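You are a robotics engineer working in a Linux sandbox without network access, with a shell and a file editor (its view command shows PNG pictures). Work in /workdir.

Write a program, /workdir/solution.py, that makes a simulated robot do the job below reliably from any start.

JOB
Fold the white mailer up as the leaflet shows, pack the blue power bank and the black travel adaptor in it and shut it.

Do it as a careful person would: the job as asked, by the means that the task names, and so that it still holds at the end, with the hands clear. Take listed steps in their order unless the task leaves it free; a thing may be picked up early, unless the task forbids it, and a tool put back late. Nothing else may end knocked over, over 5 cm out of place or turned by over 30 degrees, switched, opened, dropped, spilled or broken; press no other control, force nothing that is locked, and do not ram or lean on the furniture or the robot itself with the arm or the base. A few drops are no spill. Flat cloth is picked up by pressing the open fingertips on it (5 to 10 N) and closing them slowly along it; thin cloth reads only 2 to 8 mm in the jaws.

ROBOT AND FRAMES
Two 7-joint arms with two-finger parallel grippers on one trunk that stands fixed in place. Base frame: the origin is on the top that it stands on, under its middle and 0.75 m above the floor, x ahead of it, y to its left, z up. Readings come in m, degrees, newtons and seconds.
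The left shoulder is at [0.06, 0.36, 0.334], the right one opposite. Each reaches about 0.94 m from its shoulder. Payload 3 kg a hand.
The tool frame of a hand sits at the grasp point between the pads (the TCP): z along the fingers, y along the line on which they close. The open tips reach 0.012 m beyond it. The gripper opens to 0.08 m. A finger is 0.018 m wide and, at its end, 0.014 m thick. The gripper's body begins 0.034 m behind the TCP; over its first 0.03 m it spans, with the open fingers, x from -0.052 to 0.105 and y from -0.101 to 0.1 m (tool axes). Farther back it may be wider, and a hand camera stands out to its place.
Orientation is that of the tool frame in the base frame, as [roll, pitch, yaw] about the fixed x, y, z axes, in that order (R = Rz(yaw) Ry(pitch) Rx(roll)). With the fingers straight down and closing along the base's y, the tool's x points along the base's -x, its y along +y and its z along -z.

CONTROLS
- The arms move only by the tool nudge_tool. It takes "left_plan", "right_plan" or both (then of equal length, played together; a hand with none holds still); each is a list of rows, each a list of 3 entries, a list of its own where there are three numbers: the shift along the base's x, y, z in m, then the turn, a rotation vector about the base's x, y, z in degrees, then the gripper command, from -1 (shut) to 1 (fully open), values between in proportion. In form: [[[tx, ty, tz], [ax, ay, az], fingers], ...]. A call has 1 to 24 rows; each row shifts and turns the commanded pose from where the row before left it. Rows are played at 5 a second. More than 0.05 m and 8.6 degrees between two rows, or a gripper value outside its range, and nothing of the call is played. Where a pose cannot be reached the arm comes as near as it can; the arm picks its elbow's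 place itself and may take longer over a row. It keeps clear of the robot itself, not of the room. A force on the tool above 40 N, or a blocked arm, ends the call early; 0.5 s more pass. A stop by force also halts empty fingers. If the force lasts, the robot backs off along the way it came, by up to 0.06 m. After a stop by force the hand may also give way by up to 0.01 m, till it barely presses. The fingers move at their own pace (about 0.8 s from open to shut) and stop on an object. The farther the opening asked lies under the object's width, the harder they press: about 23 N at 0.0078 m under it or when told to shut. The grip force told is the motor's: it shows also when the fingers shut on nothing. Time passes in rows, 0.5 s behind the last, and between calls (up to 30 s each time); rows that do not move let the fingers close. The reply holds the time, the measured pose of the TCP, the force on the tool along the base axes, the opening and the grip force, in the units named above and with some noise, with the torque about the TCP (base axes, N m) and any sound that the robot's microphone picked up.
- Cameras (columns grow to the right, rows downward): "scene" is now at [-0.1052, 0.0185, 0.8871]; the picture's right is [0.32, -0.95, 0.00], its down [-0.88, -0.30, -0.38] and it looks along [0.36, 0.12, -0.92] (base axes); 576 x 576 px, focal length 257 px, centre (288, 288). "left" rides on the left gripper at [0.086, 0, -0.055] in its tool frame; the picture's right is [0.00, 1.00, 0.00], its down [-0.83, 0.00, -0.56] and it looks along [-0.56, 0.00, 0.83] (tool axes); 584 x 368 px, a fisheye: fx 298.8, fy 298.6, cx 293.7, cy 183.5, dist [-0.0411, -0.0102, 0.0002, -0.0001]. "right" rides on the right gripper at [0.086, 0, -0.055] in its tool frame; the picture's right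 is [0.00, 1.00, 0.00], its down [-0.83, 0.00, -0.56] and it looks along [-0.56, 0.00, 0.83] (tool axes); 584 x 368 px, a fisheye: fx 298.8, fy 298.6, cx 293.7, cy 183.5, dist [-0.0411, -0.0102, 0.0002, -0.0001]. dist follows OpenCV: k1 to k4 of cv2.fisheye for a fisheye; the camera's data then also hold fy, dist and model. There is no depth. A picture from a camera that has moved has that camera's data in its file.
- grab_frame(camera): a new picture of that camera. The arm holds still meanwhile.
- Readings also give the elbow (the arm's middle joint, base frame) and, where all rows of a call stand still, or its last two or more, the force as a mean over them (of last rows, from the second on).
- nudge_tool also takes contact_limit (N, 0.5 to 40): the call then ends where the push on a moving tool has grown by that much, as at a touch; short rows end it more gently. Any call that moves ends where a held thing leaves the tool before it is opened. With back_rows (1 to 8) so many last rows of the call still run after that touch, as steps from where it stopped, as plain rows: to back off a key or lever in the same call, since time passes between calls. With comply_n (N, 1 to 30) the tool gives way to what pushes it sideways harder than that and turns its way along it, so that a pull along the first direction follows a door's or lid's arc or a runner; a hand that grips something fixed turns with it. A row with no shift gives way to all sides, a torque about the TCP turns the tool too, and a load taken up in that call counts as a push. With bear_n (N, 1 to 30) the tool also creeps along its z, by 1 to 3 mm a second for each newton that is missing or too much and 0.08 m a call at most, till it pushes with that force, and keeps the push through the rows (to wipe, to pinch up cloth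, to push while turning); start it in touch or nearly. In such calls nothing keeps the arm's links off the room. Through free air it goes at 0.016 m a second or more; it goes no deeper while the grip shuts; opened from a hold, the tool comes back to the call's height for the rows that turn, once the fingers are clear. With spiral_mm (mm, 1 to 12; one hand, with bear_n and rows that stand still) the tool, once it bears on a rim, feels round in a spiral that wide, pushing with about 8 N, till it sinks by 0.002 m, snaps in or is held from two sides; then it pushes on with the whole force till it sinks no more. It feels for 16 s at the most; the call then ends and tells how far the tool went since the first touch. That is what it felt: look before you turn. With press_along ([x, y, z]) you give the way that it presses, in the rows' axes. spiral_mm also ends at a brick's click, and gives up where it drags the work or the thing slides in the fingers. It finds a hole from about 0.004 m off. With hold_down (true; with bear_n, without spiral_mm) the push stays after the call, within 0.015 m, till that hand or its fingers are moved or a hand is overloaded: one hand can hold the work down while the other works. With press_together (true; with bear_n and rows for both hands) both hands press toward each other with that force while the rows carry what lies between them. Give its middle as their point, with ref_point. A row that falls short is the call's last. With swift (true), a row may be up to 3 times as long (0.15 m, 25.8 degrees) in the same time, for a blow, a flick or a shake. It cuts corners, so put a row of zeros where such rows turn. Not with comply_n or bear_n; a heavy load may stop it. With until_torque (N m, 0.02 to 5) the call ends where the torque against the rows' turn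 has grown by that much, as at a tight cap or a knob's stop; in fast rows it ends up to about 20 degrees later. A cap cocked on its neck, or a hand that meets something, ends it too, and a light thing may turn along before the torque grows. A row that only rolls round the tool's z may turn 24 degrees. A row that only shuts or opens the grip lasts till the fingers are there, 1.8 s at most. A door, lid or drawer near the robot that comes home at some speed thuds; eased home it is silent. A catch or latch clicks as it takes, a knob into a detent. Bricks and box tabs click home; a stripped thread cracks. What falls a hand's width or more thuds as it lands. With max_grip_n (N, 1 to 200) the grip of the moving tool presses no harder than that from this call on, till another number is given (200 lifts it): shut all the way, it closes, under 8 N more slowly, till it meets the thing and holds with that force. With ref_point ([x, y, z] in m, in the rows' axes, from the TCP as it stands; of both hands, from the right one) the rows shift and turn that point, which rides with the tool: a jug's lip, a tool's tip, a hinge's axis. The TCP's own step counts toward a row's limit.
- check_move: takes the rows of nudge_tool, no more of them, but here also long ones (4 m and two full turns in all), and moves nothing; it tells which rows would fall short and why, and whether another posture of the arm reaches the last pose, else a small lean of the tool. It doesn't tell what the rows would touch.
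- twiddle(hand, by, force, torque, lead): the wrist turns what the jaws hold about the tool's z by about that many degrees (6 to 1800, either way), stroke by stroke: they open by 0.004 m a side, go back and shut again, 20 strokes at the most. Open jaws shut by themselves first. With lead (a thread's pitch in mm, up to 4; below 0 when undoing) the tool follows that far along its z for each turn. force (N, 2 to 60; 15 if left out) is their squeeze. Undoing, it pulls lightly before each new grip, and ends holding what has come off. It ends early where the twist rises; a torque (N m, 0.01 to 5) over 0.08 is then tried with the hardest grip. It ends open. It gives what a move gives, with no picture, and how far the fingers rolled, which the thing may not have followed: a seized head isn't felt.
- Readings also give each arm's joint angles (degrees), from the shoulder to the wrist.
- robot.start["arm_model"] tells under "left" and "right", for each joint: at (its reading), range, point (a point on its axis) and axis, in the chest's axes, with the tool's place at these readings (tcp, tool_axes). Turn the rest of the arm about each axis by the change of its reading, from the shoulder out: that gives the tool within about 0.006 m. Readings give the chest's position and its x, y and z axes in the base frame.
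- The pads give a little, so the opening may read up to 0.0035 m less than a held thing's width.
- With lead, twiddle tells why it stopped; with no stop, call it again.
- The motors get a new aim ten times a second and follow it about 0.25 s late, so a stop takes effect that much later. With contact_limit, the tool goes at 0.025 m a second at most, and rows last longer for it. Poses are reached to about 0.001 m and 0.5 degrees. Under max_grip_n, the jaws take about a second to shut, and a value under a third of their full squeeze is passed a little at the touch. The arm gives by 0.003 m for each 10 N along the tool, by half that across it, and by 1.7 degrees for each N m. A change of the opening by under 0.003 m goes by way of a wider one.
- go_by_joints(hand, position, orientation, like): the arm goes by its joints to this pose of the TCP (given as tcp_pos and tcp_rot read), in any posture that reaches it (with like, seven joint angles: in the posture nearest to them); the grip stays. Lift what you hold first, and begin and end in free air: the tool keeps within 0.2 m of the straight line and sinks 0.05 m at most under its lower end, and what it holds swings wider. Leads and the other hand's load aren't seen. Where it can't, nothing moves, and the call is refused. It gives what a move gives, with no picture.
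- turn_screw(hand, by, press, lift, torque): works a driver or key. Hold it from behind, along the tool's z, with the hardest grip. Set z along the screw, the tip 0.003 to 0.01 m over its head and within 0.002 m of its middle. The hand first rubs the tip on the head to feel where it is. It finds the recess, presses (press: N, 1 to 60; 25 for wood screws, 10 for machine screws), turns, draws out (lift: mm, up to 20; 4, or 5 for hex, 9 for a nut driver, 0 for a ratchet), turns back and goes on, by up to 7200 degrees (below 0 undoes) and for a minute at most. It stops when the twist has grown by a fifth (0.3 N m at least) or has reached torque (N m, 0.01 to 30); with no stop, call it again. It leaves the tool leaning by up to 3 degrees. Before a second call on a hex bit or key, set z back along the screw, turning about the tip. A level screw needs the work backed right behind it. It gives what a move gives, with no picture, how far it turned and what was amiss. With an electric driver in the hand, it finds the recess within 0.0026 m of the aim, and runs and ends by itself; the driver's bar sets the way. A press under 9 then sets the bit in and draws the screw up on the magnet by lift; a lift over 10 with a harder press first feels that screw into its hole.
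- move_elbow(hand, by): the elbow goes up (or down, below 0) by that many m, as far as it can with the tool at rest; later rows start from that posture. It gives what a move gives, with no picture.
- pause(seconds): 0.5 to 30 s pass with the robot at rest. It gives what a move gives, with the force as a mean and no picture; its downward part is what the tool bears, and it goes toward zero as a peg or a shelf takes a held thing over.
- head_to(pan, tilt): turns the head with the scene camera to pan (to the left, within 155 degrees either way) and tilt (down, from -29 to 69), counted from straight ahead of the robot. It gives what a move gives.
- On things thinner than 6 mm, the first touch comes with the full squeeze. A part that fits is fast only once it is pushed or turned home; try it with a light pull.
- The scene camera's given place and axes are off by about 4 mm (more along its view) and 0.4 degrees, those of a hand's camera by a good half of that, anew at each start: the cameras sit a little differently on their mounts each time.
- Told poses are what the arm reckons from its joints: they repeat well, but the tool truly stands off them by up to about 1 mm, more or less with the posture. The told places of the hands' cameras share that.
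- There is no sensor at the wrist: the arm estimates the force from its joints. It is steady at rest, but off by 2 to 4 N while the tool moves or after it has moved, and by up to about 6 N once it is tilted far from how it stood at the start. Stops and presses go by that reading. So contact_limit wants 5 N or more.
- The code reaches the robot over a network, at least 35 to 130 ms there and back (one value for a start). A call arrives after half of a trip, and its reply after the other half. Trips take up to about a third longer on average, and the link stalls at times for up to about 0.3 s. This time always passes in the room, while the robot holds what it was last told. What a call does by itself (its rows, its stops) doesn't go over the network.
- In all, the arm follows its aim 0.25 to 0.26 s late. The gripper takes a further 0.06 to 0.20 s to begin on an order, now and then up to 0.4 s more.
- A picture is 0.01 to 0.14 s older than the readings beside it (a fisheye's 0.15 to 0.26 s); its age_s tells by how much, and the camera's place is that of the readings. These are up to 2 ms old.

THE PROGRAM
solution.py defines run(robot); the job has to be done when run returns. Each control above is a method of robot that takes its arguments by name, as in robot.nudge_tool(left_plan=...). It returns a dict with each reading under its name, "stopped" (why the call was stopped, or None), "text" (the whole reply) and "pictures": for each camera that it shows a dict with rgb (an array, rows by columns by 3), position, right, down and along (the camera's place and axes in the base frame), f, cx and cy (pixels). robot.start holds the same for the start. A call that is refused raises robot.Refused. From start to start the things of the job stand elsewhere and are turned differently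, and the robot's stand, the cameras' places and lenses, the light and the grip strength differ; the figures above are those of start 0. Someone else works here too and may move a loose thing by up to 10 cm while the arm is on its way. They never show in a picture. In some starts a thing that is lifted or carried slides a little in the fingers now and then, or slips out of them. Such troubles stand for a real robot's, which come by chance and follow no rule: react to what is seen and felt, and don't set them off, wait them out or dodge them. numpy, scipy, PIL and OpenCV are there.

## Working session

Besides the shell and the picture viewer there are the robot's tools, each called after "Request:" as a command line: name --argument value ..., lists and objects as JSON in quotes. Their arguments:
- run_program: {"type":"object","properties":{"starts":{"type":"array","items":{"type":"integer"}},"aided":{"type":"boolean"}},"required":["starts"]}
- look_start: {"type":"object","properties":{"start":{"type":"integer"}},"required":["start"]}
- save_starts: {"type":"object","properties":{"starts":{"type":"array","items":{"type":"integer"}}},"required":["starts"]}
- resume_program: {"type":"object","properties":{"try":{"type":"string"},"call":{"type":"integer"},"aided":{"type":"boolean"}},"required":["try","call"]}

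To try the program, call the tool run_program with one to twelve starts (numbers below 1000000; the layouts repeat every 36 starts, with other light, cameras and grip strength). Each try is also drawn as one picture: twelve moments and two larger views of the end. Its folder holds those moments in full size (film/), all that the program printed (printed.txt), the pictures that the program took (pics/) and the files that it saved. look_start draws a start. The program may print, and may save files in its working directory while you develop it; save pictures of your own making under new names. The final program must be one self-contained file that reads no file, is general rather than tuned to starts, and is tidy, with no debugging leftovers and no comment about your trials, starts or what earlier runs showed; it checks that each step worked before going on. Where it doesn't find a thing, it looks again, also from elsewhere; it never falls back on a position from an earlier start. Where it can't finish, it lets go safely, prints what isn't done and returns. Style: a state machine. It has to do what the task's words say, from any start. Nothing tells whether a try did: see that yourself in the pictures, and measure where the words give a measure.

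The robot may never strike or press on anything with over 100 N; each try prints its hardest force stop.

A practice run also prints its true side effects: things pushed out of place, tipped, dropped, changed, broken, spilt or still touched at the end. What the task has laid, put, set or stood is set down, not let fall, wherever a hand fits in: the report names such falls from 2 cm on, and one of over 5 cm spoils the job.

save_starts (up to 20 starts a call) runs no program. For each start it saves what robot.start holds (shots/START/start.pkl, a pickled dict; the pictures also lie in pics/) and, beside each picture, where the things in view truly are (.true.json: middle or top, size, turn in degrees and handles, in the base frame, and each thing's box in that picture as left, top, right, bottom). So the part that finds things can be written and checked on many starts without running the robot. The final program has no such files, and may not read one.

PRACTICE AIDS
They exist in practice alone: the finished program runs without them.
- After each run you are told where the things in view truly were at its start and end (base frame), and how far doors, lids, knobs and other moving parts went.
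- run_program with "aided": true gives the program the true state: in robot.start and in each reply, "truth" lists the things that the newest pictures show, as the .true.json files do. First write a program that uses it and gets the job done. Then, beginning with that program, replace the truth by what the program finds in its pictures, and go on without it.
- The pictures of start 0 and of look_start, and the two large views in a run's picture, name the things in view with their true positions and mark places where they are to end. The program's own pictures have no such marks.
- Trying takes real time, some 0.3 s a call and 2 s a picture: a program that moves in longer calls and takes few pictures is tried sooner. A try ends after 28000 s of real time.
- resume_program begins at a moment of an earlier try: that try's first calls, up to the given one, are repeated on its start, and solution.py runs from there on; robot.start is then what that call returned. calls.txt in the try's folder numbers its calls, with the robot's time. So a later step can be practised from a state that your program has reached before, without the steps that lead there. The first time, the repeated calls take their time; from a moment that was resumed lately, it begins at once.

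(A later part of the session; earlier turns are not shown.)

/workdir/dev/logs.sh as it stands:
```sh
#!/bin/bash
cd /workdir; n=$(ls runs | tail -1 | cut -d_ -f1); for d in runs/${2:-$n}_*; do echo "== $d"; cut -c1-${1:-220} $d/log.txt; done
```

Request:
resume_program --try "037_start9" --call 139 --aided true

```text
start 9: the program ran to its end; ended at 328 s after 25 calls; force stops 0; side effects: post box right back ear is still touched; post box left roll is still touched; post box left inner is still touched; picture: runs/040_start9/film.png
truly, at the start (base frame, m): white mailer middle [0.078, 0.155, 0.002], turned -91.0 degrees; blue power bank middle [0.261, 0.551, 0.011], turned 72.0 degrees; white mailer inside top [0.082, 0.155, 0.003], turned -91.0 degrees; black travel adaptor middle [0.256, -0.165, 0.013], turned 87.0 degrees; yellow long-sleeved t-shirt middle [0.565, 0.044, 0.024], its own corners (two of the hem, then the upper outer ends) [[0.627, 0.084, 0.009], [0.631, 0.043, 0.006], [0.601, -0.035, 0.008], [0.488, 0.052, 0.006]], the middle of its top edge [0.589, -0.039, 0.006], 18% lying open; red t-shirt middle [0.552, 0.34, 0.023], its own corners (two of the hem, then the upper outer ends) [[0.636, 0.308, 0.007], [0.553, 0.295, 0.026], [0.521, 0.387, 0.006], [0.629, 0.224, 0.006]], the middle of its top edge [0.461, 0.346, 0.008], 25% lying open; laundry tray middle [0.56, 0.19, 0.02], turned -90.0 degrees; white mailer tuck flap middle [0.365, 0.149, 0.002], turned to -0.0 degrees (shut 90.0, open 0.0); mailer leaflet middle [0.591, 0.748, 0.133], turned -91.0 degrees; white mailer left lid wing middle [0.275, 0.26, 0.002], turned to 0.0 degrees (shut 90.0, open 0.0); white mailer right lid wing middle [0.27, 0.041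, 0.002], turned to 0.0 degrees (shut 90.0, open 0.0); white mailer lid middle [0.272, 0.151, 0.002], turned to -0.0 degrees (shut 90.0, open 0.0); white mailer left back ear middle [0.177, 0.271, 0.002], turned to 0.0 degrees (shut 90.0, open 0.0); white mailer left inner wall middle [0.082, 0.364, 0.002], turned to 0.0 degrees (shut 90.0, open 0.0); white mailer right back ear middle [0.171, 0.035, 0.002], turned to 0.0 degrees (shut 90.0, open 0.0)
truly, at the end (base frame, m): white mailer middle [0.316, 0.006, 0.003], turned -92.0 degrees; blue power bank middle [0.261, 0.551, 0.011], turned 72.0 degrees; white mailer inside top [0.32, 0.006, 0.005], turned -92.0 degrees; black travel adaptor middle [0.181, 0.719, 0.013], turned -18.0 degrees; white mailer left wall top middle [0.322, 0.176, 0.001], turned to 1.8 degrees (shut 90.0, open 0.0); white mailer right back ear middle [0.356, -0.066, 0.037], turned to 135.3 degrees (shut 90.0, open 0.0); white mailer left inner wall middle [0.323, 0.215, 0.001], turned to 0.8 degrees (shut 90.0, open 0.0); white mailer left outer wall middle [0.32, 0.136, 0.003], turned to -3.5 degrees (shut 90.0, open 0.0); white mailer back wall middle [0.378, 0.004, 0.04], turned to 90.1 degrees (shut 90.0, open 0.0); white mailer right front ear middle [0.272, -0.085, 0.041], turned to 85.5 degrees (shut 90.0, open 0.0); white mailer left front ear middle [0.252, 0.126, 0.04], turned to -0.1 degrees (shut 90.0, open 0.0); white mailer left back ear middle [0.382, 0.121, 0.04], turned to -1.1 degrees (shut 90.0, open 0.0); white mailer right outer wall middle [0.312, -0.124, 0.002], turned to 1.0 degrees (shut 90.0, open 0.0); white mailer right lid wing middle [0.427, -0.082, 0.115], turned to 88.2 degrees (shut 90.0, open 0.0); white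 mailer lid middle [0.436, 0.001, 0.09], turned to -77.2 degrees (shut 90.0, open 0.0); white mailer front wall middle [0.248, 0.008, 0.039], turned to 79.4 degrees (shut 90.0, open 0.0)
truly, parts that move: white mailer tuck flap turns from 90 (shut) to 0 (open) degrees: -0 at the start, -0 to 93 on the way, 92.9 at the end; white mailer left lid wing turns from 90 (shut) to 0 (open) degrees: 0 at the start, 0 to 87 on the way, 86.7 at the end; white mailer right lid wing turns from 90 (shut) to 0 (open) degrees: 0 at the start, 0 to 89.9 on the way, 88.2 at the end; white mailer lid turns from 90 (shut) to 0 (open) degrees: -0 at the start, -77.5 to -0 on the way, -77.2 at the end; white mailer left back ear turns from 90 (shut) to 0 (open) degrees: 0 at the start, -1.2 to 0 on the way, -1.1 at the end; white mailer left inner wall turns from 90 (shut) to 0 (open) degrees: 0 at the start, 0 to 0.8 on the way, 0.8 at the end; white mailer right back ear turns from 90 (shut) to 0 (open) degrees: 0 at the start, -1.2 to 135.3 on the way, 135.3 at the end; white mailer back wall turns from 90 (shut) to 0 (open) degrees: 77.3 at the start, 68.3 to 90.1 on the way, 90.1 at the end
```

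```bash
cd /workdir; dev/logs.sh 250
```

```text
== runs/040_start9
Place(x=0.307, y=-0.036, yaw=-89.0)
[4] hold t=281 | l [292,138,15] F[-3,4,23] g55 q[43,18,-4,165,-18,-3,-32] | box 307,-36,-89 B=68 F=79 L=-75 lw=87
[5] carried t=284 | l [314,184,15] F[-3,-6,21] g56 q[34,18,-6,167,-23,-5,-39] | box 316,5,-92 B=69 F=78 L=-76 lw=87
Place(x=np.float64(0.3157126093524558), y=np.float64(0.005263336815107041), yaw=-91.94076512419585)
[10] pinched t=292 | r [249,-126,60] F[1,0,-1] g3 q[9,5,33,171,-31,5,-16] | box 316,6,-92 B=69 F=90
[11] 90 t=295 | r [295,-84,61] F[0,1,0] g3 q[-8,16,46,158,-47,16,-95] | box 316,6,-92 B=69 F=89 rfe=90
[12] top t=297 | r [274,-45,61] F[6,0,1] g4 q[-12,24,56,154,-59,23,-142] | box 316,6,-92 B=69 F=87 rfe=147
[14] back t=304 | r [295,-86,61] F[0,3,0] g3 | box 316,6,-92 B=69 F=89 rfe=87
[16] free t=307 | box 316,6,-92 B=69 F=79 rfe=86 rw=88
[21] pinched t=318 | r [373,-134,63] F[2,-1,0] g3 q[39,12,4,155,66,9,-110] | box 316,6,-92 B=90 rfe=86 rw=88
[22] 90 t=321 | r [327,-85,63] F[2,0,-1] g3 q[51,24,11,137,129,-21,-69] | box 316,6,-92 B=89 F=79 rbe=89 rfe=86 rw=88
   [23] nudge_tool  right hand out of reach, approached as far as the arm can: row 7 (row 7: joint 5, 6 at its end (1 is at the shoulder); short by 0.004 m and 4.0 degrees)
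[23] top t=323 | r [340,-52,63] F[0,4,5] g3 q[63,34,-7,117,164,-33,-64] | box 316,6,-92 tilt(1, 0.003) B=90 F=79 L=-77 lo=-3 rbe=132 rfe=86 rw=88
   [25] nudge_tool  right hand out of reach, approached as far as the arm can: row 1 (row 1: joint 5, 6 at its end (1 is at the shoulder); short by 0.004 m and 3.0 degrees)
Traceback (most recent call last):
  File "solution.py", line 747, in run
    try: experiment(robot)
         ~~~~~~~~~~^^^^^^^
  File "solution.py", line 872, in experiment
    ears(rig); rig.look(); rig.say('look', '')
    ~~~~^^^^^
  File "solution.py", line 833, in ears
    for sy in (-1, 1): ear(rig, box, hand, sy)
                       ~~~^^^^^^^^^^^^^^^^^^^^
  File "solution.py", line 825, in ear
    rig.must({hand: [fork(e) for e in np.linspace(top, 88, 9)]}); rig.say('back', hand[0])
    ~~~~~~~~^^^^^^^^^^^^^^^^^^^^^^^^^^^^^^^^^^^^^^^^^^^^^^^^^^^^
  File "solution.py", line 243, in must
    raise Trouble("a move was stopped or fell short")
<run_path>.Trouble: a move was stopped or fell short
```

```bash
cd /workdir; ls; ls dev src runs | head -120; wc -l src/*.py dev/*.py
```

```text
__pycache__
dev
pics
runs
shots
solution.py
start0
tmp
dev:
build.sh
cam.py
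devtools.py
e1.py
e10.py
e11.py
e2.py
e3.py
e4.py
e5.py
e6.py
e7.py
e8.py
e9.py
fitcol.py
fold.py
kin.py
last.sh
lib.py
logs.sh
mk.sh
off.py
push.py
src
steps.py
titems.py
tpush.py
x1.py
x2.py
x3.py
x4.py
x5.py
x6.py
x7.py
x8.py
x9.py

runs:
002_start1
004_start9
005_start26
006_start26
007_start26
008_start26
009_start5
010_start5
011_start5
012_start5
013_start5
014_start26
014_start9
015_start9
016_start9
017_start9
018_start9
019_start9
020_start26
021_start25
021_start26
022_start0
022_start24
022_start29
022_start9
023_start9
024_start9
025_start9
026_start9
027_start9
028_start9
029_start9
030_start9
031_start9
032_start9
033_start9
034_start9
035_start9
036_start9
037_start9
038_start9
039_start9
040_start9
   13 dev/cam.py
   95 dev/devtools.py
   17 dev/e1.py
   25 dev/e10.py
   14 dev/e11.py
   15 dev/e2.py
   24 dev/e3.py
   36 dev/e4.py
   32 dev/e5.py
   25 dev/e6.py
   25 dev/e7.py
   30 dev/e8.py
   16 dev/e9.py
   26 dev/fitcol.py
   37 dev/fold.py
   30 dev/kin.py
   70 dev/lib.py
   10 dev/off.py
   79 dev/push.py
  106 dev/steps.py
   32 dev/titems.py
   22 dev/tpush.py
   14 dev/x1.py
   49 dev/x2.py
   13 dev/x3.py
   25 dev/x4.py
   56 dev/x5.py
   18 dev/x6.py
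   10 dev/x7.py
   10 dev/x8.py
   15 dev/x9.py
  989 totalls: cannot access 'src': No such file or directory
wc: 'src/*.py': No such file or directory
```

```bash
cd /workdir; cat src/a_geo.py src/b_arm.py
```

```text
cat: src/a_geo.py: No such file or directory
cat: src/b_arm.py: No such file or directory
```

```bash
cd /workdir/dev; cat build.sh logs.sh; wc -l src/*; cat src/a_geo.py src/b_arm.py
```

```text
#!/bin/bash
cd /workdir; cat dev/src/*.py dev/devtools.py "$@" > solution.py; python3 -m py_compile solution.py
#!/bin/bash
cd /workdir; n=$(ls runs | tail -1 | cut -d_ -f1); for d in runs/${2:-$n}_*; do echo "== $d"; cut -c1-${1:-220} $d/log.txt; done
   70 src/a_geo.py
  226 src/b_arm.py
  161 src/c_blank.py
  115 src/f_items.py
   78 src/g_slide.py
   18 src/h_fold.py
  668 total
import math
from collections import namedtuple

import cv2
import numpy as np
from scipy.spatial.transform import Rotation

# ---------------------------------------------------------------------------- geometry

Pose = namedtuple("Pose", "p R")
HANDS = ("left", "right")
SIDE = {"left": 1, "right": -1}
OTHER = {"left": "right", "right": "left"}
UP = np.array([0.0, 0.0, 1.0])
DOWN = np.diag([-1.0, 1.0, -1.0])
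TIP = 0.0124
TIP_CORNERS = np.array([(x, y, TIP) for x in (-0.009, 0.009) for y in (-0.0145, 0.0145)])


class Trouble(Exception):
    """A step that did not work."""


def vec(*values):
    return np.array(values, float)


def heading(degrees):
    return vec(math.cos(math.radians(degrees)), math.sin(math.radians(degrees)), 0)


def bearing(v):
    return math.degrees(math.atan2(v[1], v[0]))


def wrap(degrees, middle=0.0):
    return (degrees - middle + 180) % 360 - 180 + middle


def about(axis, degrees):
    return Rotation.from_rotvec(np.asarray(axis) * degrees, degrees=True).as_matrix()


def turned(v, degrees):
    """Plane vectors turned about the origin; broadcasts."""
    c, s = np.cos(np.radians(degrees)), np.sin(np.radians(degrees))
    return np.stack([c * v[..., 0] - s * v[..., 1], s * v[..., 0] + c * v[..., 1]], -1)


def attitude(yaw, lean=0.0, toward=0.0):
    """Fingers down with the camera on the side opposite to yaw, the wrist leaning toward a bearing."""
    return about(heading(toward + 90), lean) @ about(UP, yaw) @ DOWN


def extent(R, direction):
    """How far the shut fingertips stand out from the TCP along a direction."""
    return float((TIP_CORNERS @ R.T @ direction).max())


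def tip_over(point, height, R):
    """The pose with the shut fingertips over a point and their lowest corner at a height."""
    p = vec(point[0], point[1], 0) - R[:, 2] * TIP
    p[2] = height + extent(R, -UP)
    return Pose(p, R)


def shifted(pose, shift):
    return Pose(pose.p + shift, pose.R)


# ---------------------------------------------------------------------------- model of the arms

FOOT = {"left": vec(0.06, 0.36, 0), "right": vec(0.06, -0.36, 0)}
JOINT_LOW = vec(-164, -99, -164, 6, -164, -33, -209)
JOINT_HIGH = vec(164, 99, 164, 174, 164, 179, 119)
LINKS = ((0, 0.333, 0), (0, 0, -90), (0, 0.316, 90), (0.0825, 0, 90), (-0.0825, 0.384, -90), (0, 0, 90),
         (0.088, 0, 90))
# Capsules (link, end, end, radius); link 7 is the tool frame.
CAPSULES = ((0, (0, 0, -0.27), (0, 0, -0.2), 0.075), (0, (0, 0, -0.15), (0, 0, 0), 0.06),
            (0, (0, -0.07, 0), (0, 0.07, 0), 0.06), (2, (0, 0, -0.22), (0, 0, -0.07), 0.06),
            (2, (0.0825, -0.06, 0), (0.0825, 0.06, 0), 0.055), (4, (0, 0, -0.32), (0, 0, -0.2), 0.055),
            (4, (0, -0.04, -0.2), (0, -0.085, -0.05), 0.04), (4, (0, 0, 0), (0, -0.08, 0), 0.05),
            (5, (0.088, -0.01, 0), (0.088, 0.04, 0), 0.046), (6, (0, 0, 0.06), (0, 0, 0.09), 0.045),
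            (7, (0, -0.075, -0.068), (0, 0.075, -0.068), 0.034), (7, (0.04, 0, -0.09), (0.088, 0, -0.062), 0.022))
BALLS_EACH = 5
WRIST_BALLS = slice(6 * BALLS_EACH, None)
POST = np.array([(0, 0, 0.02, 0.05)] + [(x, 0, 0.085, 0.032) for x in (-0.08, -0.04, 0, 0.025, 0.048)]
                + [(-0.16 * (z - 0.1), 0, z, 0.022) for z in np.arange(0.12, 0.85, 0.03)])


def link_frames(hand, q):
    m = -SIDE[hand]
    angles = np.radians([m * q[0], q[1], m * q[2], -q[3], m * q[4], 180 - q[5], m * q[6] + 180])
    frame, frames = np.eye(4), []
    frame[:3, 3] = FOOT[hand] + 0.001 * UP
    for (a, d, twist), angle in zip(LINKS, angles):
        ct, st = math.cos(math.radians(twist)), math.sin(math.radians(twist))
        c, s = math.cos(angle), math.sin(angle)
        frame = frame @ np.array([[c, -s, 0, a], [s * ct, c * ct, -st, -st * d], [s * st, c * st, ct, ct * d],
                                  [0, 0, 0, 1]])
        frames.append(frame)
    tool = frame.copy()
    tool[:3, 3] += 0.2072 * frame[:3, 2]
    return frames + [tool]


def polar(hand, pose):
    """A pose as seen from the arm's foot: bearing, radius, height, twist of the hand and its lean."""
    offset = pose.p - FOOT[hand]
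    azimuth = bearing(offset)
    R = about(UP, -azimuth) @ pose.R
    axis = np.cross(UP, -R[:, 2])
    lean = axis * math.degrees(math.acos(np.clip(-R[2, 2], -1, 1))) / max(np.linalg.norm(axis), 1e-9)
    level = about(lean, -1) @ R
    twist = wrap(bearing(-level[:, 0]), -45 * SIDE[hand])
    return vec(azimuth, math.hypot(*offset[:2]), pose.p[2], twist, lean[0], lean[1])


def from_polar(hand, values):
    azimuth, radius, height, twist, lean_x, lean_y = values
    R = about(UP, azimuth) @ about(vec(lean_x, lean_y, 0), 1) @ about(UP, twist) @ DOWN
    return Pose(FOOT[hand] + radius * heading(azimuth) + height * UP, R)


def posture(hand, pose):
    """Joint angles with the elbow up that reach a pose, or None."""
    m = -SIDE[hand]
    azimuth, _, _, twist, _, _ = polar(hand, pose)
    q = vec(m * azimuth, 15, 0, 145, 0, 20, np.clip(-m * twist, -205, 115))
    for i in range(40):
        frames = link_frames(hand, q)
        tool = frames[7]
        error = np.r_[pose.p - tool[:3, 3], 0.3 * Rotation.from_matrix(pose.R @ tool[:3, :3].T).as_rotvec()]
        if i > 8 and np.linalg.norm(error) < 1e-4:
            return q
        axes = np.array([f[:3, 2] for f in frames[:7]]) * vec(m, 1, m, -1, m, -1, m)[:, None]
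        arms = tool[:3, 3] - np.array([f[:3, 3] for f in frames[:7]])
        jacobian = np.vstack([np.cross(axes, arms).T, 0.3 * axes.T])
        inverse = jacobian.T @ np.linalg.inv(jacobian @ jacobian.T + 1e-5 * np.eye(6))
        change = np.degrees(inverse @ error)
        if i < 8:
            change -= 0.6 * (np.eye(7) - inverse @ jacobian) @ (q * vec(0, 0, 1, 0, 1, 0, 0))
        q = np.clip(q + change * min(1, 20 / max(np.abs(change).max(), 1e-9)), JOINT_LOW, JOINT_HIGH)
    return None


def balls(hand, q):
    """The arm as balls: rows of x, y, z, radius."""
    frames, rows = link_frames(hand, q), []
    for link, a, b, radius in CAPSULES:
        points = np.linspace(a, b, BALLS_EACH) @ frames[link][:3, :3].T + frames[link][:3, 3]
        rows.append(np.c_[points, np.full(BALLS_EACH, radius)])
    return np.vstack(rows)


def gap_between(a, b):
    return float((np.linalg.norm(a[:, None, :3] - b[None, :, :3], axis=2) - a[:, None, 3] - b[None, :, 3]).min())


def clearance(hand, q, other_q):
    """The least room between an arm and its own foot, the post and the other arm."""
    own = balls(hand, q)
    return min(gap_between(own[WRIST_BALLS], own[:3 * BALLS_EACH]),
               gap_between(own, np.vstack([POST, balls(OTHER[hand], other_q)])))


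# ---------------------------------------------------------------------------- moving the arms

OPEN = 0.08


def rest_pose(hand):
    return Pose(FOOT[hand] + vec(0.36, 0, 0.26), attitude(0))


REST_POSTURE = {hand: posture(hand, rest_pose(hand)) for hand in HANDS}


class Rig:
    """Keeps track of the commanded poses and turns paths of poses into rows."""

    def __init__(self, robot):
        self.robot = robot
        self.reading = robot.start
        self.aim = {hand: self.pose(hand) for hand in HANDS}
        self.opening = {hand: self.gap(hand) for hand in HANDS}
        self.walls = (-1.0, 1.0)

    def call(self, name, **arguments):
        reply = getattr(self.robot, name)(**arguments)
        if "time_s" in reply:
            self.reading = reply
        return reply

    def pose(self, hand):
        R = Rotation.from_euler("xyz", self.reading[hand + "_tcp_rot"], degrees=True).as_matrix()
        return Pose(vec(*self.reading[hand + "_tcp_pos"]), R)

    def joints(self, hand):
        return vec(*self.reading[hand + "_joint angles"])

    def force(self, hand):
        return vec(*self.reading[hand + "_contact_force"])

    def gap(self, hand):
        return self.reading[hand + "_finger_gap"]

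    def rows(self, paths, step):
        rows = {hand: [] for hand in paths}
        last = {hand: self.aim[hand] for hand in paths}
        for i in range(max(len(path) for path in paths.values())):
            moves = {}
            for hand, path in paths.items():
                pose = path[min(i, len(path) - 1)]
                moves[hand] = (pose.p - last[hand].p,
                               Rotation.from_matrix(pose.R @ last[hand].R.T).as_rotvec(degrees=True))
                last[hand] = pose
            count = max(1, *(math.ceil(max(np.linalg.norm(shift) / step, np.linalg.norm(turn) / 8.4) - 1e-6)
                             for shift, turn in moves.values()))
            for hand, (shift, turn) in moves.items():
                rows[hand] += [((shift / count).tolist(), (turn / count).tolist())] * count
        return rows, last

    def move(self, paths, step=0.048, wait=0, **options):
        """Plays a pose or a list of poses for each hand named; False if it was stopped or fell short."""
        paths = {hand: [path] if isinstance(path, Pose) else path for hand, path in paths.items()}
        rows, ends = self.rows(paths, step)
        plans = {hand: [[list(shift), list(turn), float(np.clip(2 * self.opening[hand] / OPEN - 1, -1, 1))]
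                        for shift, turn in rows[hand] + [([0, 0, 0], [0, 0, 0])] * wait] for hand in paths}
        count = len(next(iter(plans.values())))
        size = math.ceil(count / math.ceil(count / 24))
        for first in range(0, count, size):
            reply = self.call("nudge_tool", **{hand + "_plan": plan[first:first + size]
                                               for hand, plan in plans.items()}, **options)
            if reply["stopped"] or "out of reach" in reply["text"]:
                self.aim.update({hand: self.pose(hand) for hand in paths})
                return False
        self.aim.update(ends)
        return True

    def must(self, paths, **options):
        if not self.move(paths, **options):
            raise Trouble("a move was stopped or fell short")

    def grip(self, hand, opening, **options):
        self.opening[hand] = opening
        self.move({hand: self.aim[hand]}, **options)

    def by(self, hand, shift, **options):
        return self.move({hand: shifted(self.aim[hand], shift)}, **options)

    def swing(self, goals):
        """Takes hands through free air, each round its own foot, and puts their elbows right."""
        ends = {hand: (polar(hand, self.aim[hand]), polar(hand, goal)) for hand, goal in goals.items()}
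        for count in range(1, 60):
            paths = {hand: [from_polar(hand, values) for values in np.linspace(a, b, count + 1)[1:]]
                     for hand, (a, b) in ends.items()}
            if len(next(iter(self.rows(paths, 0.048)[0].values()))) == count:
                break
        arrived = self.move(paths)
        for hand, goal in goals.items():
            q = posture(hand, goal)
            if q is not None and (not arrived or np.abs(q - self.joints(hand)).max() > 35):
                try:
                    reply = self.call("go_by_joints", hand=hand, position=goal.p.tolist(), like=q.tolist(),
                                      orientation=Rotation.from_matrix(goal.R).as_euler("xyz", degrees=True).tolist())
                    self.aim[hand] = self.pose(hand) if reply["stopped"] else goal
                except self.robot.Refused:
                    pass
            if np.linalg.norm(self.pose(hand).p - goal.p) > 0.01:
                raise Trouble("the %s hand did not get to its place" % hand)

    def reach(self, hand, pose, opening, slow=0.004):
        """Comes down on a pose from above, the last bit slowly."""
        self.opening[hand] = opening
        self.swing({hand: shifted(pose, 0.07 * UP)})
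        self.must({hand: shifted(pose, slow * UP)}, step=0.022)
        return self.move({hand: pose}, step=0.003)

    def rest(self, *hands):
        goals = {hand: rest_pose(hand) for hand in hands if np.linalg.norm(self.aim[hand].p - rest_pose(hand).p) > 0.02}
        if goals:
            self.swing(goals)

    def ease(self, hand, pose):
        """How far a pose keeps from the joints' ends and from the rest of the robot: 1 is ample, under 0 too little."""
        q = posture(hand, pose)
        if q is None:
            return -1.0
        joints = min((q - JOINT_LOW).min(), (JOINT_HIGH - q).min() + 2, (q[5] + 4) * 1.2, (100 - abs(q[4])) / 2)
        room = clearance(hand, q, REST_POSTURE[OTHER[hand]])
        body = balls(hand, q)
        walls = min((body[:, 1] - body[:, 3]).min() - self.walls[0], self.walls[1] - (body[:, 1] + body[:, 3]).max())
        return min(1.0, (joints - 4) / 12, (room - 0.012) / 0.03, walls / 0.02)
```

```bash
cd /workdir/dev; cat src/c_blank.py src/h_fold.py devtools.py
```

```text
# ---------------------------------------------------------------------------- the blank and the room

# The mailer's frame: X along the front wall, Y from the middle of the bottom toward the lid.
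CARD = 0.003
HALF_OUTLINE = np.array([
    (0.012, -0.134), (0.090, -0.134), (0.090, -0.132), (0.121, -0.130), (0.146, -0.116), (0.146, -0.0628),
    (0.166, -0.0628), (0.166, -0.0588), (0.243, -0.056), (0.243, 0.056), (0.166, 0.0588), (0.166, 0.0628),
    (0.146, 0.0628), (0.146, 0.116), (0.121, 0.130), (0.090, 0.132), (0.082, 0.137), (0.093, 0.138), (0.105, 0.144),
    (0.121, 0.157), (0.133, 0.170), (0.145, 0.187), (0.145, 0.224), (0.082, 0.246), (0.082, 0.253), (0.0765, 0.253),
    (0.0765, 0.298), (0.071, 0.312), (0.057, 0.318)])
OUTLINE = np.vstack([HALF_OUTLINE, HALF_OUTLINE[::-1] * (-1, 1)])
MIDDLE = vec(0, 0.061)


class Place(namedtuple("Place", "x y yaw")):
    """Where a thing lies on the table."""

    def at(self, X=0.0, Y=0.0, z=0.0):
        return vec(self.x, self.y, z) + X * heading(self.yaw) + Y * heading(self.yaw + 90)

    def spread(self, points):
        return turned(points, self.yaw) + (self.x, self.y)

    def moved(self, shift):
        return Place(self.x + shift[0], self.y + shift[1], self.yaw)


class Room:
    """A map of the table: its bounds and what else lies on it."""

    CELL = 0.01
    CORNER = vec(-0.6, -1.0)
    SHAPE = (150, 210)

    def __init__(self, table, clutter):
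        self.table = table
        self.clutter = clutter
        self.update([])

    @classmethod
    def cells(cls):
        return np.stack(np.indices(cls.SHAPE), -1) * cls.CELL + cls.CORNER

    def update(self, outlines):
        taken = self.clutter.astype(np.uint8)
        for outline in outlines:
            cv2.fillPoly(taken, [np.round((outline - self.CORNER) / self.CELL)[:, ::-1].astype(np.int32)], 1)
        self.free = self.CELL * (cv2.distanceTransform(1 - taken, cv2.DIST_L2, 5).clip(0, 100)
                                 - cv2.distanceTransform(taken, cv2.DIST_L2, 5))

    def distance(self, points):
        """From points to the nearest thing on the table."""
        index = np.clip(np.round((points[..., :2] - self.CORNER) / self.CELL), 0, np.array(self.SHAPE) - 1).astype(int)
        return self.free[index[..., 0], index[..., 1]]

    def inside(self, points):
        """From points to the table's edge; below 0 beyond it."""
        x0, x1, y0, y1 = self.table
        x, y = points[..., 0], points[..., 1]
        return np.minimum(np.minimum(x - x0, x1 - x), np.minimum(y - y0, y1 - y))


# ---------------------------------------------------------------------------- planning how the flat blank slides

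GYRATION = 0.15
PUSH_LENGTHS = vec(0.008, 0.016, 0.026, 0.04, 0.06, 0.08, 0.105, 0.13, 0.16, 0.19, 0.22, 0.25)
RIM = OUTLINE[[3, 4, 8, 9, 21, 22, 27, 28]]
RIM = np.vstack([RIM, RIM * (-1, 1), [(0, -0.134), (0, 0.318), (0.243, 0), (-0.243, 0)]]) - MIDDLE
Pushes = namedtuple("Pushes", "way turn shift tip")


def edge_pushes():
    """For seats of a fingertip round the blank and lengths of a push: how the blank and the tip move."""
    seats = []
    for a, b, count in (((0.035, -0.134), (0.095, -0.134), 3), ((0.146, -0.101), (0.146, -0.095), 1),
                        ((0.185, -0.058), (0.22, -0.057), 2), ((0.243, -0.035), (0.243, 0.035), 3),
                        ((0.22, 0.057), (0.185, 0.058), 2), ((0.146, 0.095), (0.146, 0.101), 1),
                        ((0.145, 0.205), (0.145, 0.21), 1), ((0.125, 0.231), (0.115, 0.2345), 1),
                        ((0.0765, 0.285), (0.0765, 0.29), 1), ((0.04, 0.318), (0.0, 0.318), 2)):
        inward = heading(bearing(np.subtract(b, a)) + 90)[:2]
        seats += [(point - 0.012 * inward, inward, (-14, 0, 14)) for point in np.linspace(a, b, count)]
    for point, way, spread in (((0.158, -0.075), 135, 50), ((0.158, 0.075), -135, 50), ((0.127, 0.143), -174, 50),
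                               ((0.089, 0.256), -145, 40)):
        seats.append((vec(*point), heading(way)[:2], np.linspace(-spread, spread, 5)))
    seats += [(point * (-1, 1), way * (-1, 1), slants) for point, way, slants in seats if point[0] > 1e-6]
    seat, way, force = np.array([(point - MIDDLE, way, turned(way, slant))
                                 for point, way, slants in seats for slant in slants]).transpose(1, 0, 2)
    spin = (seat[:, 0] * force[:, 1] - seat[:, 1] * force[:, 0]) / GYRATION ** 2
    spin[np.abs(spin) < 1e-3] = 1e-3
    speed = np.linalg.norm(force + spin[:, None] * turned(seat, 90), axis=1)
    turn = np.degrees((spin / speed)[:, None] * PUSH_LENGTHS)
    pole = (turned(force, 90) / spin[:, None])[:, None]
    shift = pole - turned(pole, turn)
    tip = np.concatenate([(seat - 0.03 * way)[:, None], seat[:, None], shift + turned(seat[:, None], turn)], 1)
    return Pushes(way, turn, shift, tip)


PUSHES = edge_pushes()


def within_reach(hand, points, room):
    """Where an upright hand can work on the table."""
    radius = np.linalg.norm(points - FOOT[hand][:2], axis=-1)
    x, outward = points[..., 0], points[..., 1] * SIDE[hand]
    return ((radius > 0.32) & (radius < 0.72) & (x > np.where(outward > 0.15, 0.2, 0.15)) & (outward > -0.16)
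            & (outward < 0.62) & (room.distance(points) > 0.035))


def plan_slide(place, goal, room):
    """The first move of a cheap series of pushes on the edge, which turn, and drags, which shift.

    Gives (None, shift, None) for a drag and (hand, path of the fingertip, bearing of its way in) for a push.
    """
    def middle(p):
        return np.r_[p.spread(MIDDLE), p.yaw]

    def risk(states):
        rim = states[:, None, :2] + turned(RIM[None], states[:, 2:])
        hit = np.maximum(0.02 - room.distance(rim).min(1), 0)
        overhang = np.maximum(-room.inside(rim).min(1) - 0.08, 0)
        return (hit / 0.015) ** 2 + (overhang / 0.04) ** 2

    start, end = middle(place), middle(goal)
    if abs(wrap(start[2] - end[2])) < 2:
        return None, end[:2] - start[:2], None
    spots = np.array([(x, y) for x in np.arange(0.11, 0.26, 0.035) for y in np.arange(-0.16, 0.17, 0.08)] + [end[:2]])
    states, cost, first = start[None], np.zeros(1), None
    best_cost, best_move = math.inf, None
    for _ in range(8):
        tips = states[:, None, None, :2] + turned(PUSHES.tip[None], states[:, 2][:, None, None])
        left, right = (np.logical_and.accumulate(within_reach(hand, tips, room), 2)[:, :, 2:] for hand in HANDS)
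        i, j, k = np.nonzero(left | right)
        pushed = np.c_[states[i, :2] + turned(PUSHES.shift[j, k], states[i, 2]), states[i, 2] + PUSHES.turn[j, k]]
        risks = np.zeros(left.shape)
        risks[i, j, k] = risk(pushed)
        push_cost = cost[i] + 1 + np.maximum.accumulate(risks, 2)[i, j, k] + 0.6 * (PUSH_LENGTHS[k] / 0.25) ** 2
        use_right = right[i, j, k] & (~left[i, j, k] | (tips[i, j, 1, 1] + tips[i, j, k + 2, 1] > 0))
        m, n = np.indices((len(states), len(spots))).reshape(2, -1)
        dragged = np.c_[spots[n], states[m, 2]]
        way = np.linalg.norm((dragged - states[m])[:, :2], axis=1)
        drag_cost = (cost[m] + 0.7 + way / 0.1 + np.maximum(risk(dragged), risk((dragged + states[m]) / 2))
                     + 10 * (way < 0.02))
        first = np.vstack([np.c_[j, k, use_right], np.c_[n, n * 0 - 1, n * 0]]) if first is None else first[np.r_[i, m]]
        states, cost = np.vstack([pushed, dragged]), np.r_[push_cost, drag_cost]
        askew = np.abs(wrap(states[:, 2] - end[2]))
        remainder = np.linalg.norm((states - end)[:, :2], axis=1) / 0.1
        total = cost + remainder + np.where(askew < 3.4, askew / 3.4, 50 + askew / 3)
        if total.min() < best_cost:
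            best_cost, best_move = total.min(), first[total.argmin()]
        order = np.argsort(cost + 0.7 * remainder + askew / 17)[:3000]
        distinct = np.unique(np.round(states[order] / (0.03, 0.04, 11.5)).astype(int), axis=0, return_index=True)[1]
        keep = order[np.sort(distinct)[:30]]
        states, cost, first = states[keep], cost[keep], first[keep]
        if cost.min() + 1 > best_cost:
            break
    j, k, hand = best_move
    if k < 0:
        return None, spots[j] - start[:2], None
    return HANDS[hand], start[:2] + turned(PUSHES.tip[j, :k + 3], place.yaw), bearing(PUSHES.way[j]) + place.yaw


# ---------------------------------------------------------------------------- folding

class Flap(namedtuple("Flap", "hinge outward length R")):
    """A panel with a level hinge on the table, and how a shut hand stands that pushes it from its edge."""

    def at(self, distance, height):
        """The tip's side that faces the hinge at that distance from it, its lowest corner at that height."""
        pose = tip_over(self.hinge, height, self.R)
        ahead = (pose.p - self.hinge) @ self.outward - extent(self.R, -self.outward)
        return shifted(pose, (distance - ahead) * self.outward)

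    def arc(self, angle, overlap, squeeze=0.0):
        """The tip behind the panel at that angle, that far past its edge, and pressed that far toward the hinge."""
        s, c = math.sin(math.radians(angle)), math.cos(math.radians(angle))
        radius = self.length - squeeze - overlap * (angle > 90)
        return self.at(radius * c + CARD / 2 * s, radius * s + CARD / 2 * (1 - c) - overlap * (angle <= 90))


# ============================================================ DEV ONLY
LOG = open('log.txt', 'w')
np.set_printoptions(precision=4, suppress=True, linewidth=200)
def log(*a):
    print(*a, file=LOG); LOG.flush()
SH={'front wall':'F','back wall':'B','lid':'L','tuck flap':'T','left front ear':'lfe','right front ear':'rfe','left back ear':'lbe','right back ear':'rbe','left outer wall':'lo','left wall top':'lt','left inner wall':'li','right outer wall':'ro','right wall top':'rt','right inner wall':'ri','left lid wing':'lw','right lid wing':'rw'}
class DevRig(Rig):
    def __init__(s, robot):
        s.n = 0; s.things = {}; s.ang = {}; s.seen = {}; s.verbose = False; s.box = None
        super().__init__(robot); s.take(robot.start)
        for h in HANDS:
            if robot.start[h + '_grip_force'] > 3: s.opening[h] = 0
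    def take(s, r):
        tr = r.get('truth', [])
        if isinstance(tr, dict): tr = tr.get('things', [])
        s.seen = {}; s.fresh = set()
        for t in tr:
            n = t['name']; s.things[n] = t; s.fresh.add(n)
            if n == 'white mailer': s.box = Place(t['centre'][0], t['centre'][1], t['yaw']); s.tilt = (t.get('tilt'), t['centre'][2])
            elif n.startswith('white mailer ') and n[13:] in SH: s.ang[SH[n[13:]]] = s.seen[SH[n[13:]]] = t['now']
        Y = []
        for n, t in s.things.items():
            if n in s.fresh and n[13:] in ('front wall', 'back wall', 'left outer wall', 'right outer wall'):
                Y.append((n[13:], vec(*t['pivot'])))
        s.pivots = dict(Y)
    def call(s, name, **kw):
        try: r = super().call(name, **kw)
        except s.robot.Refused as e:
            log('   REFUSED', name, str(e)[:200]); raise
        s.n += 1; s.take(r)
        extra = ' '.join(l for l in r['text'].split('\n') if not l.startswith(('left_','right_','time_s','chest','head pan','pictures','truth','left joints','right joints','stopped','stops so far')))
        if name != 'grab_frame' and (r.get('stopped') or extra.strip()): log(f'   [{s.n}] {name}', r.get('stopped') and str(r['stopped'])[:110] or '', extra[:220])
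        return r
    def say(s, tag, hands='lr'):
        r = s.reading; o = f"[{s.n}] {tag} t={r['time_s']:.0f}"
        for h in HANDS:
            if h[0] in hands:
                o += f" | {h[0]} {np.round(s.pose(h).p*1000).astype(int).tolist()} F{np.round(s.force(h)).astype(int).tolist()} g{s.gap(h)*1000:.0f}".replace(', ', ',')
                if 'q' in hands: o += ' q' + str(np.round(s.joints(h)).astype(int).tolist()).replace(' ', '')
        b = s.box
        log(o, f'| box {b.x*1000:.0f},{b.y*1000:.0f},{b.yaw:.0f}' + (f' tilt{s.tilt}' if s.tilt[0] else '') if b else '', ' '.join(f'{k}={v:.0f}' for k, v in sorted(s.seen.items()) if abs(v) > 1.5))
    def look(s, c='scene'): return s.call('grab_frame', camera=c)
class TruthEyes:
    def __init__(s, rig):
        s.rig = rig; s.places = {}; s.room = None
    def survey(s):
        rig = s.rig; rig.call('head_to', pan=0, tilt=69); rig.look()
        k = STAND(rig)
        table, boxes = {'A': ((-0.45, 0.37, -0.68, 0.88), [(-0.41,-0.12,-0.25,0.5), (-0.14,0.11,0.72,0.95)]),
                        'B': ((-0.1, 0.72, -0.59, 0.95), [(0.42,0.7,-0.13,0.9), (0.19,0.43,-0.53,-0.30)]),
                        'C': ((-0.1, 0.72, -0.95, 0.56), [(0.42,0.7,-0.53,0.11), (0.19,0.43,-0.9,-0.68)])}[k]
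        P = Room.cells(); cl = np.zeros(Room.SHAPE, bool)
        for x0, x1, y0, y1 in boxes: cl |= (P[...,0] > x0) & (P[...,0] < x1) & (P[...,1] > y0) & (P[...,1] < y1)
        s.room = Room(table, cl); rig.walls = (table[2], table[3] + 0.03)
        for it in (BANK, ADAPTOR): s.item(it)
    def get(s, it):
        t = s.rig.things[it.name]; s.places[it] = Place(t['centre'][0], t['centre'][1], t['yaw']); return s.places[it]
    def item(s, it):
        s.rig.look()
        for c in HANDS:
            if it.name not in s.rig.fresh: s.rig.look(c)
        if it.name not in s.rig.fresh: log('   not seen', it.name)
        return s.get(it)
    def item_near(s, it, place, hand):
        s.rig.look(hand); p = s.get(it); return p._replace(yaw=wrap(p.yaw, place.yaw))
    def blank(s):
        s.rig.look()
        for it in (BANK, ADAPTOR):
            if it.name in s.rig.fresh: s.get(it)
        s.rig.say('blank', ''); return s.rig.box
def STAND(rig):
    b = rig.box
    if b.y < -0.1: return 'C'
    return 'B' if any(abs(b.x - x) < 0.012 and abs(b.y - y) < 0.012 and abs(wrap(b.yaw - a)) < 5 for x, y, a in ((0.17,0.11,135),(0.08,0.15,-91),(0.16,0.19,-140),(0.08,0.18,-77))) else 'A'
def run(robot):
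    import traceback
    try: experiment(robot)
    except Exception: log(traceback.format_exc())
def fine_box(rig):
    """box place from the pivots of the parts"""
    P = {'front wall': (0, -0.0615), 'back wall': (0, 0.0615), 'left outer wall': (-0.093, 0), 'right outer wall': (0.093, 0)}
    flat = {'tuck flap': (0, 0.254), 'lid': (0, 0.134), 'left lid wing': (-0.082, 0.194), 'right lid wing': (0.082, 0.194)}
    b = rig.box; A = [(0, 0)]; W = [(b.x, b.y)]
    for n, t in rig.things.items():
        if n in rig.fresh and 'pivot' in t and t['pivot'][2] < 0.0035:
            loc = turned(vec(*t['pivot'][:2]) - (b.x, b.y), -b.yaw)
            if n[13:] in P or n[13:] in flat: A.append({**P, **flat}[n[13:]]); W.append(t['pivot'][:2])
    A, W = np.array(A, float), np.array(W, float); a, w = A - A.mean(0), W - W.mean(0)
    if len(A) < 3: return b
    yaw = math.degrees(math.atan2((a[:,0]*w[:,1]-a[:,1]*w[:,0]).sum(), (a*w).sum())); o = W.mean(0) - turned(A.mean(0), yaw)
    res = np.abs(turned(A, yaw) + o - W).max()
    if res > 0.002: log('   fine_box residual', res)
    return Place(o[0], o[1], yaw)
```

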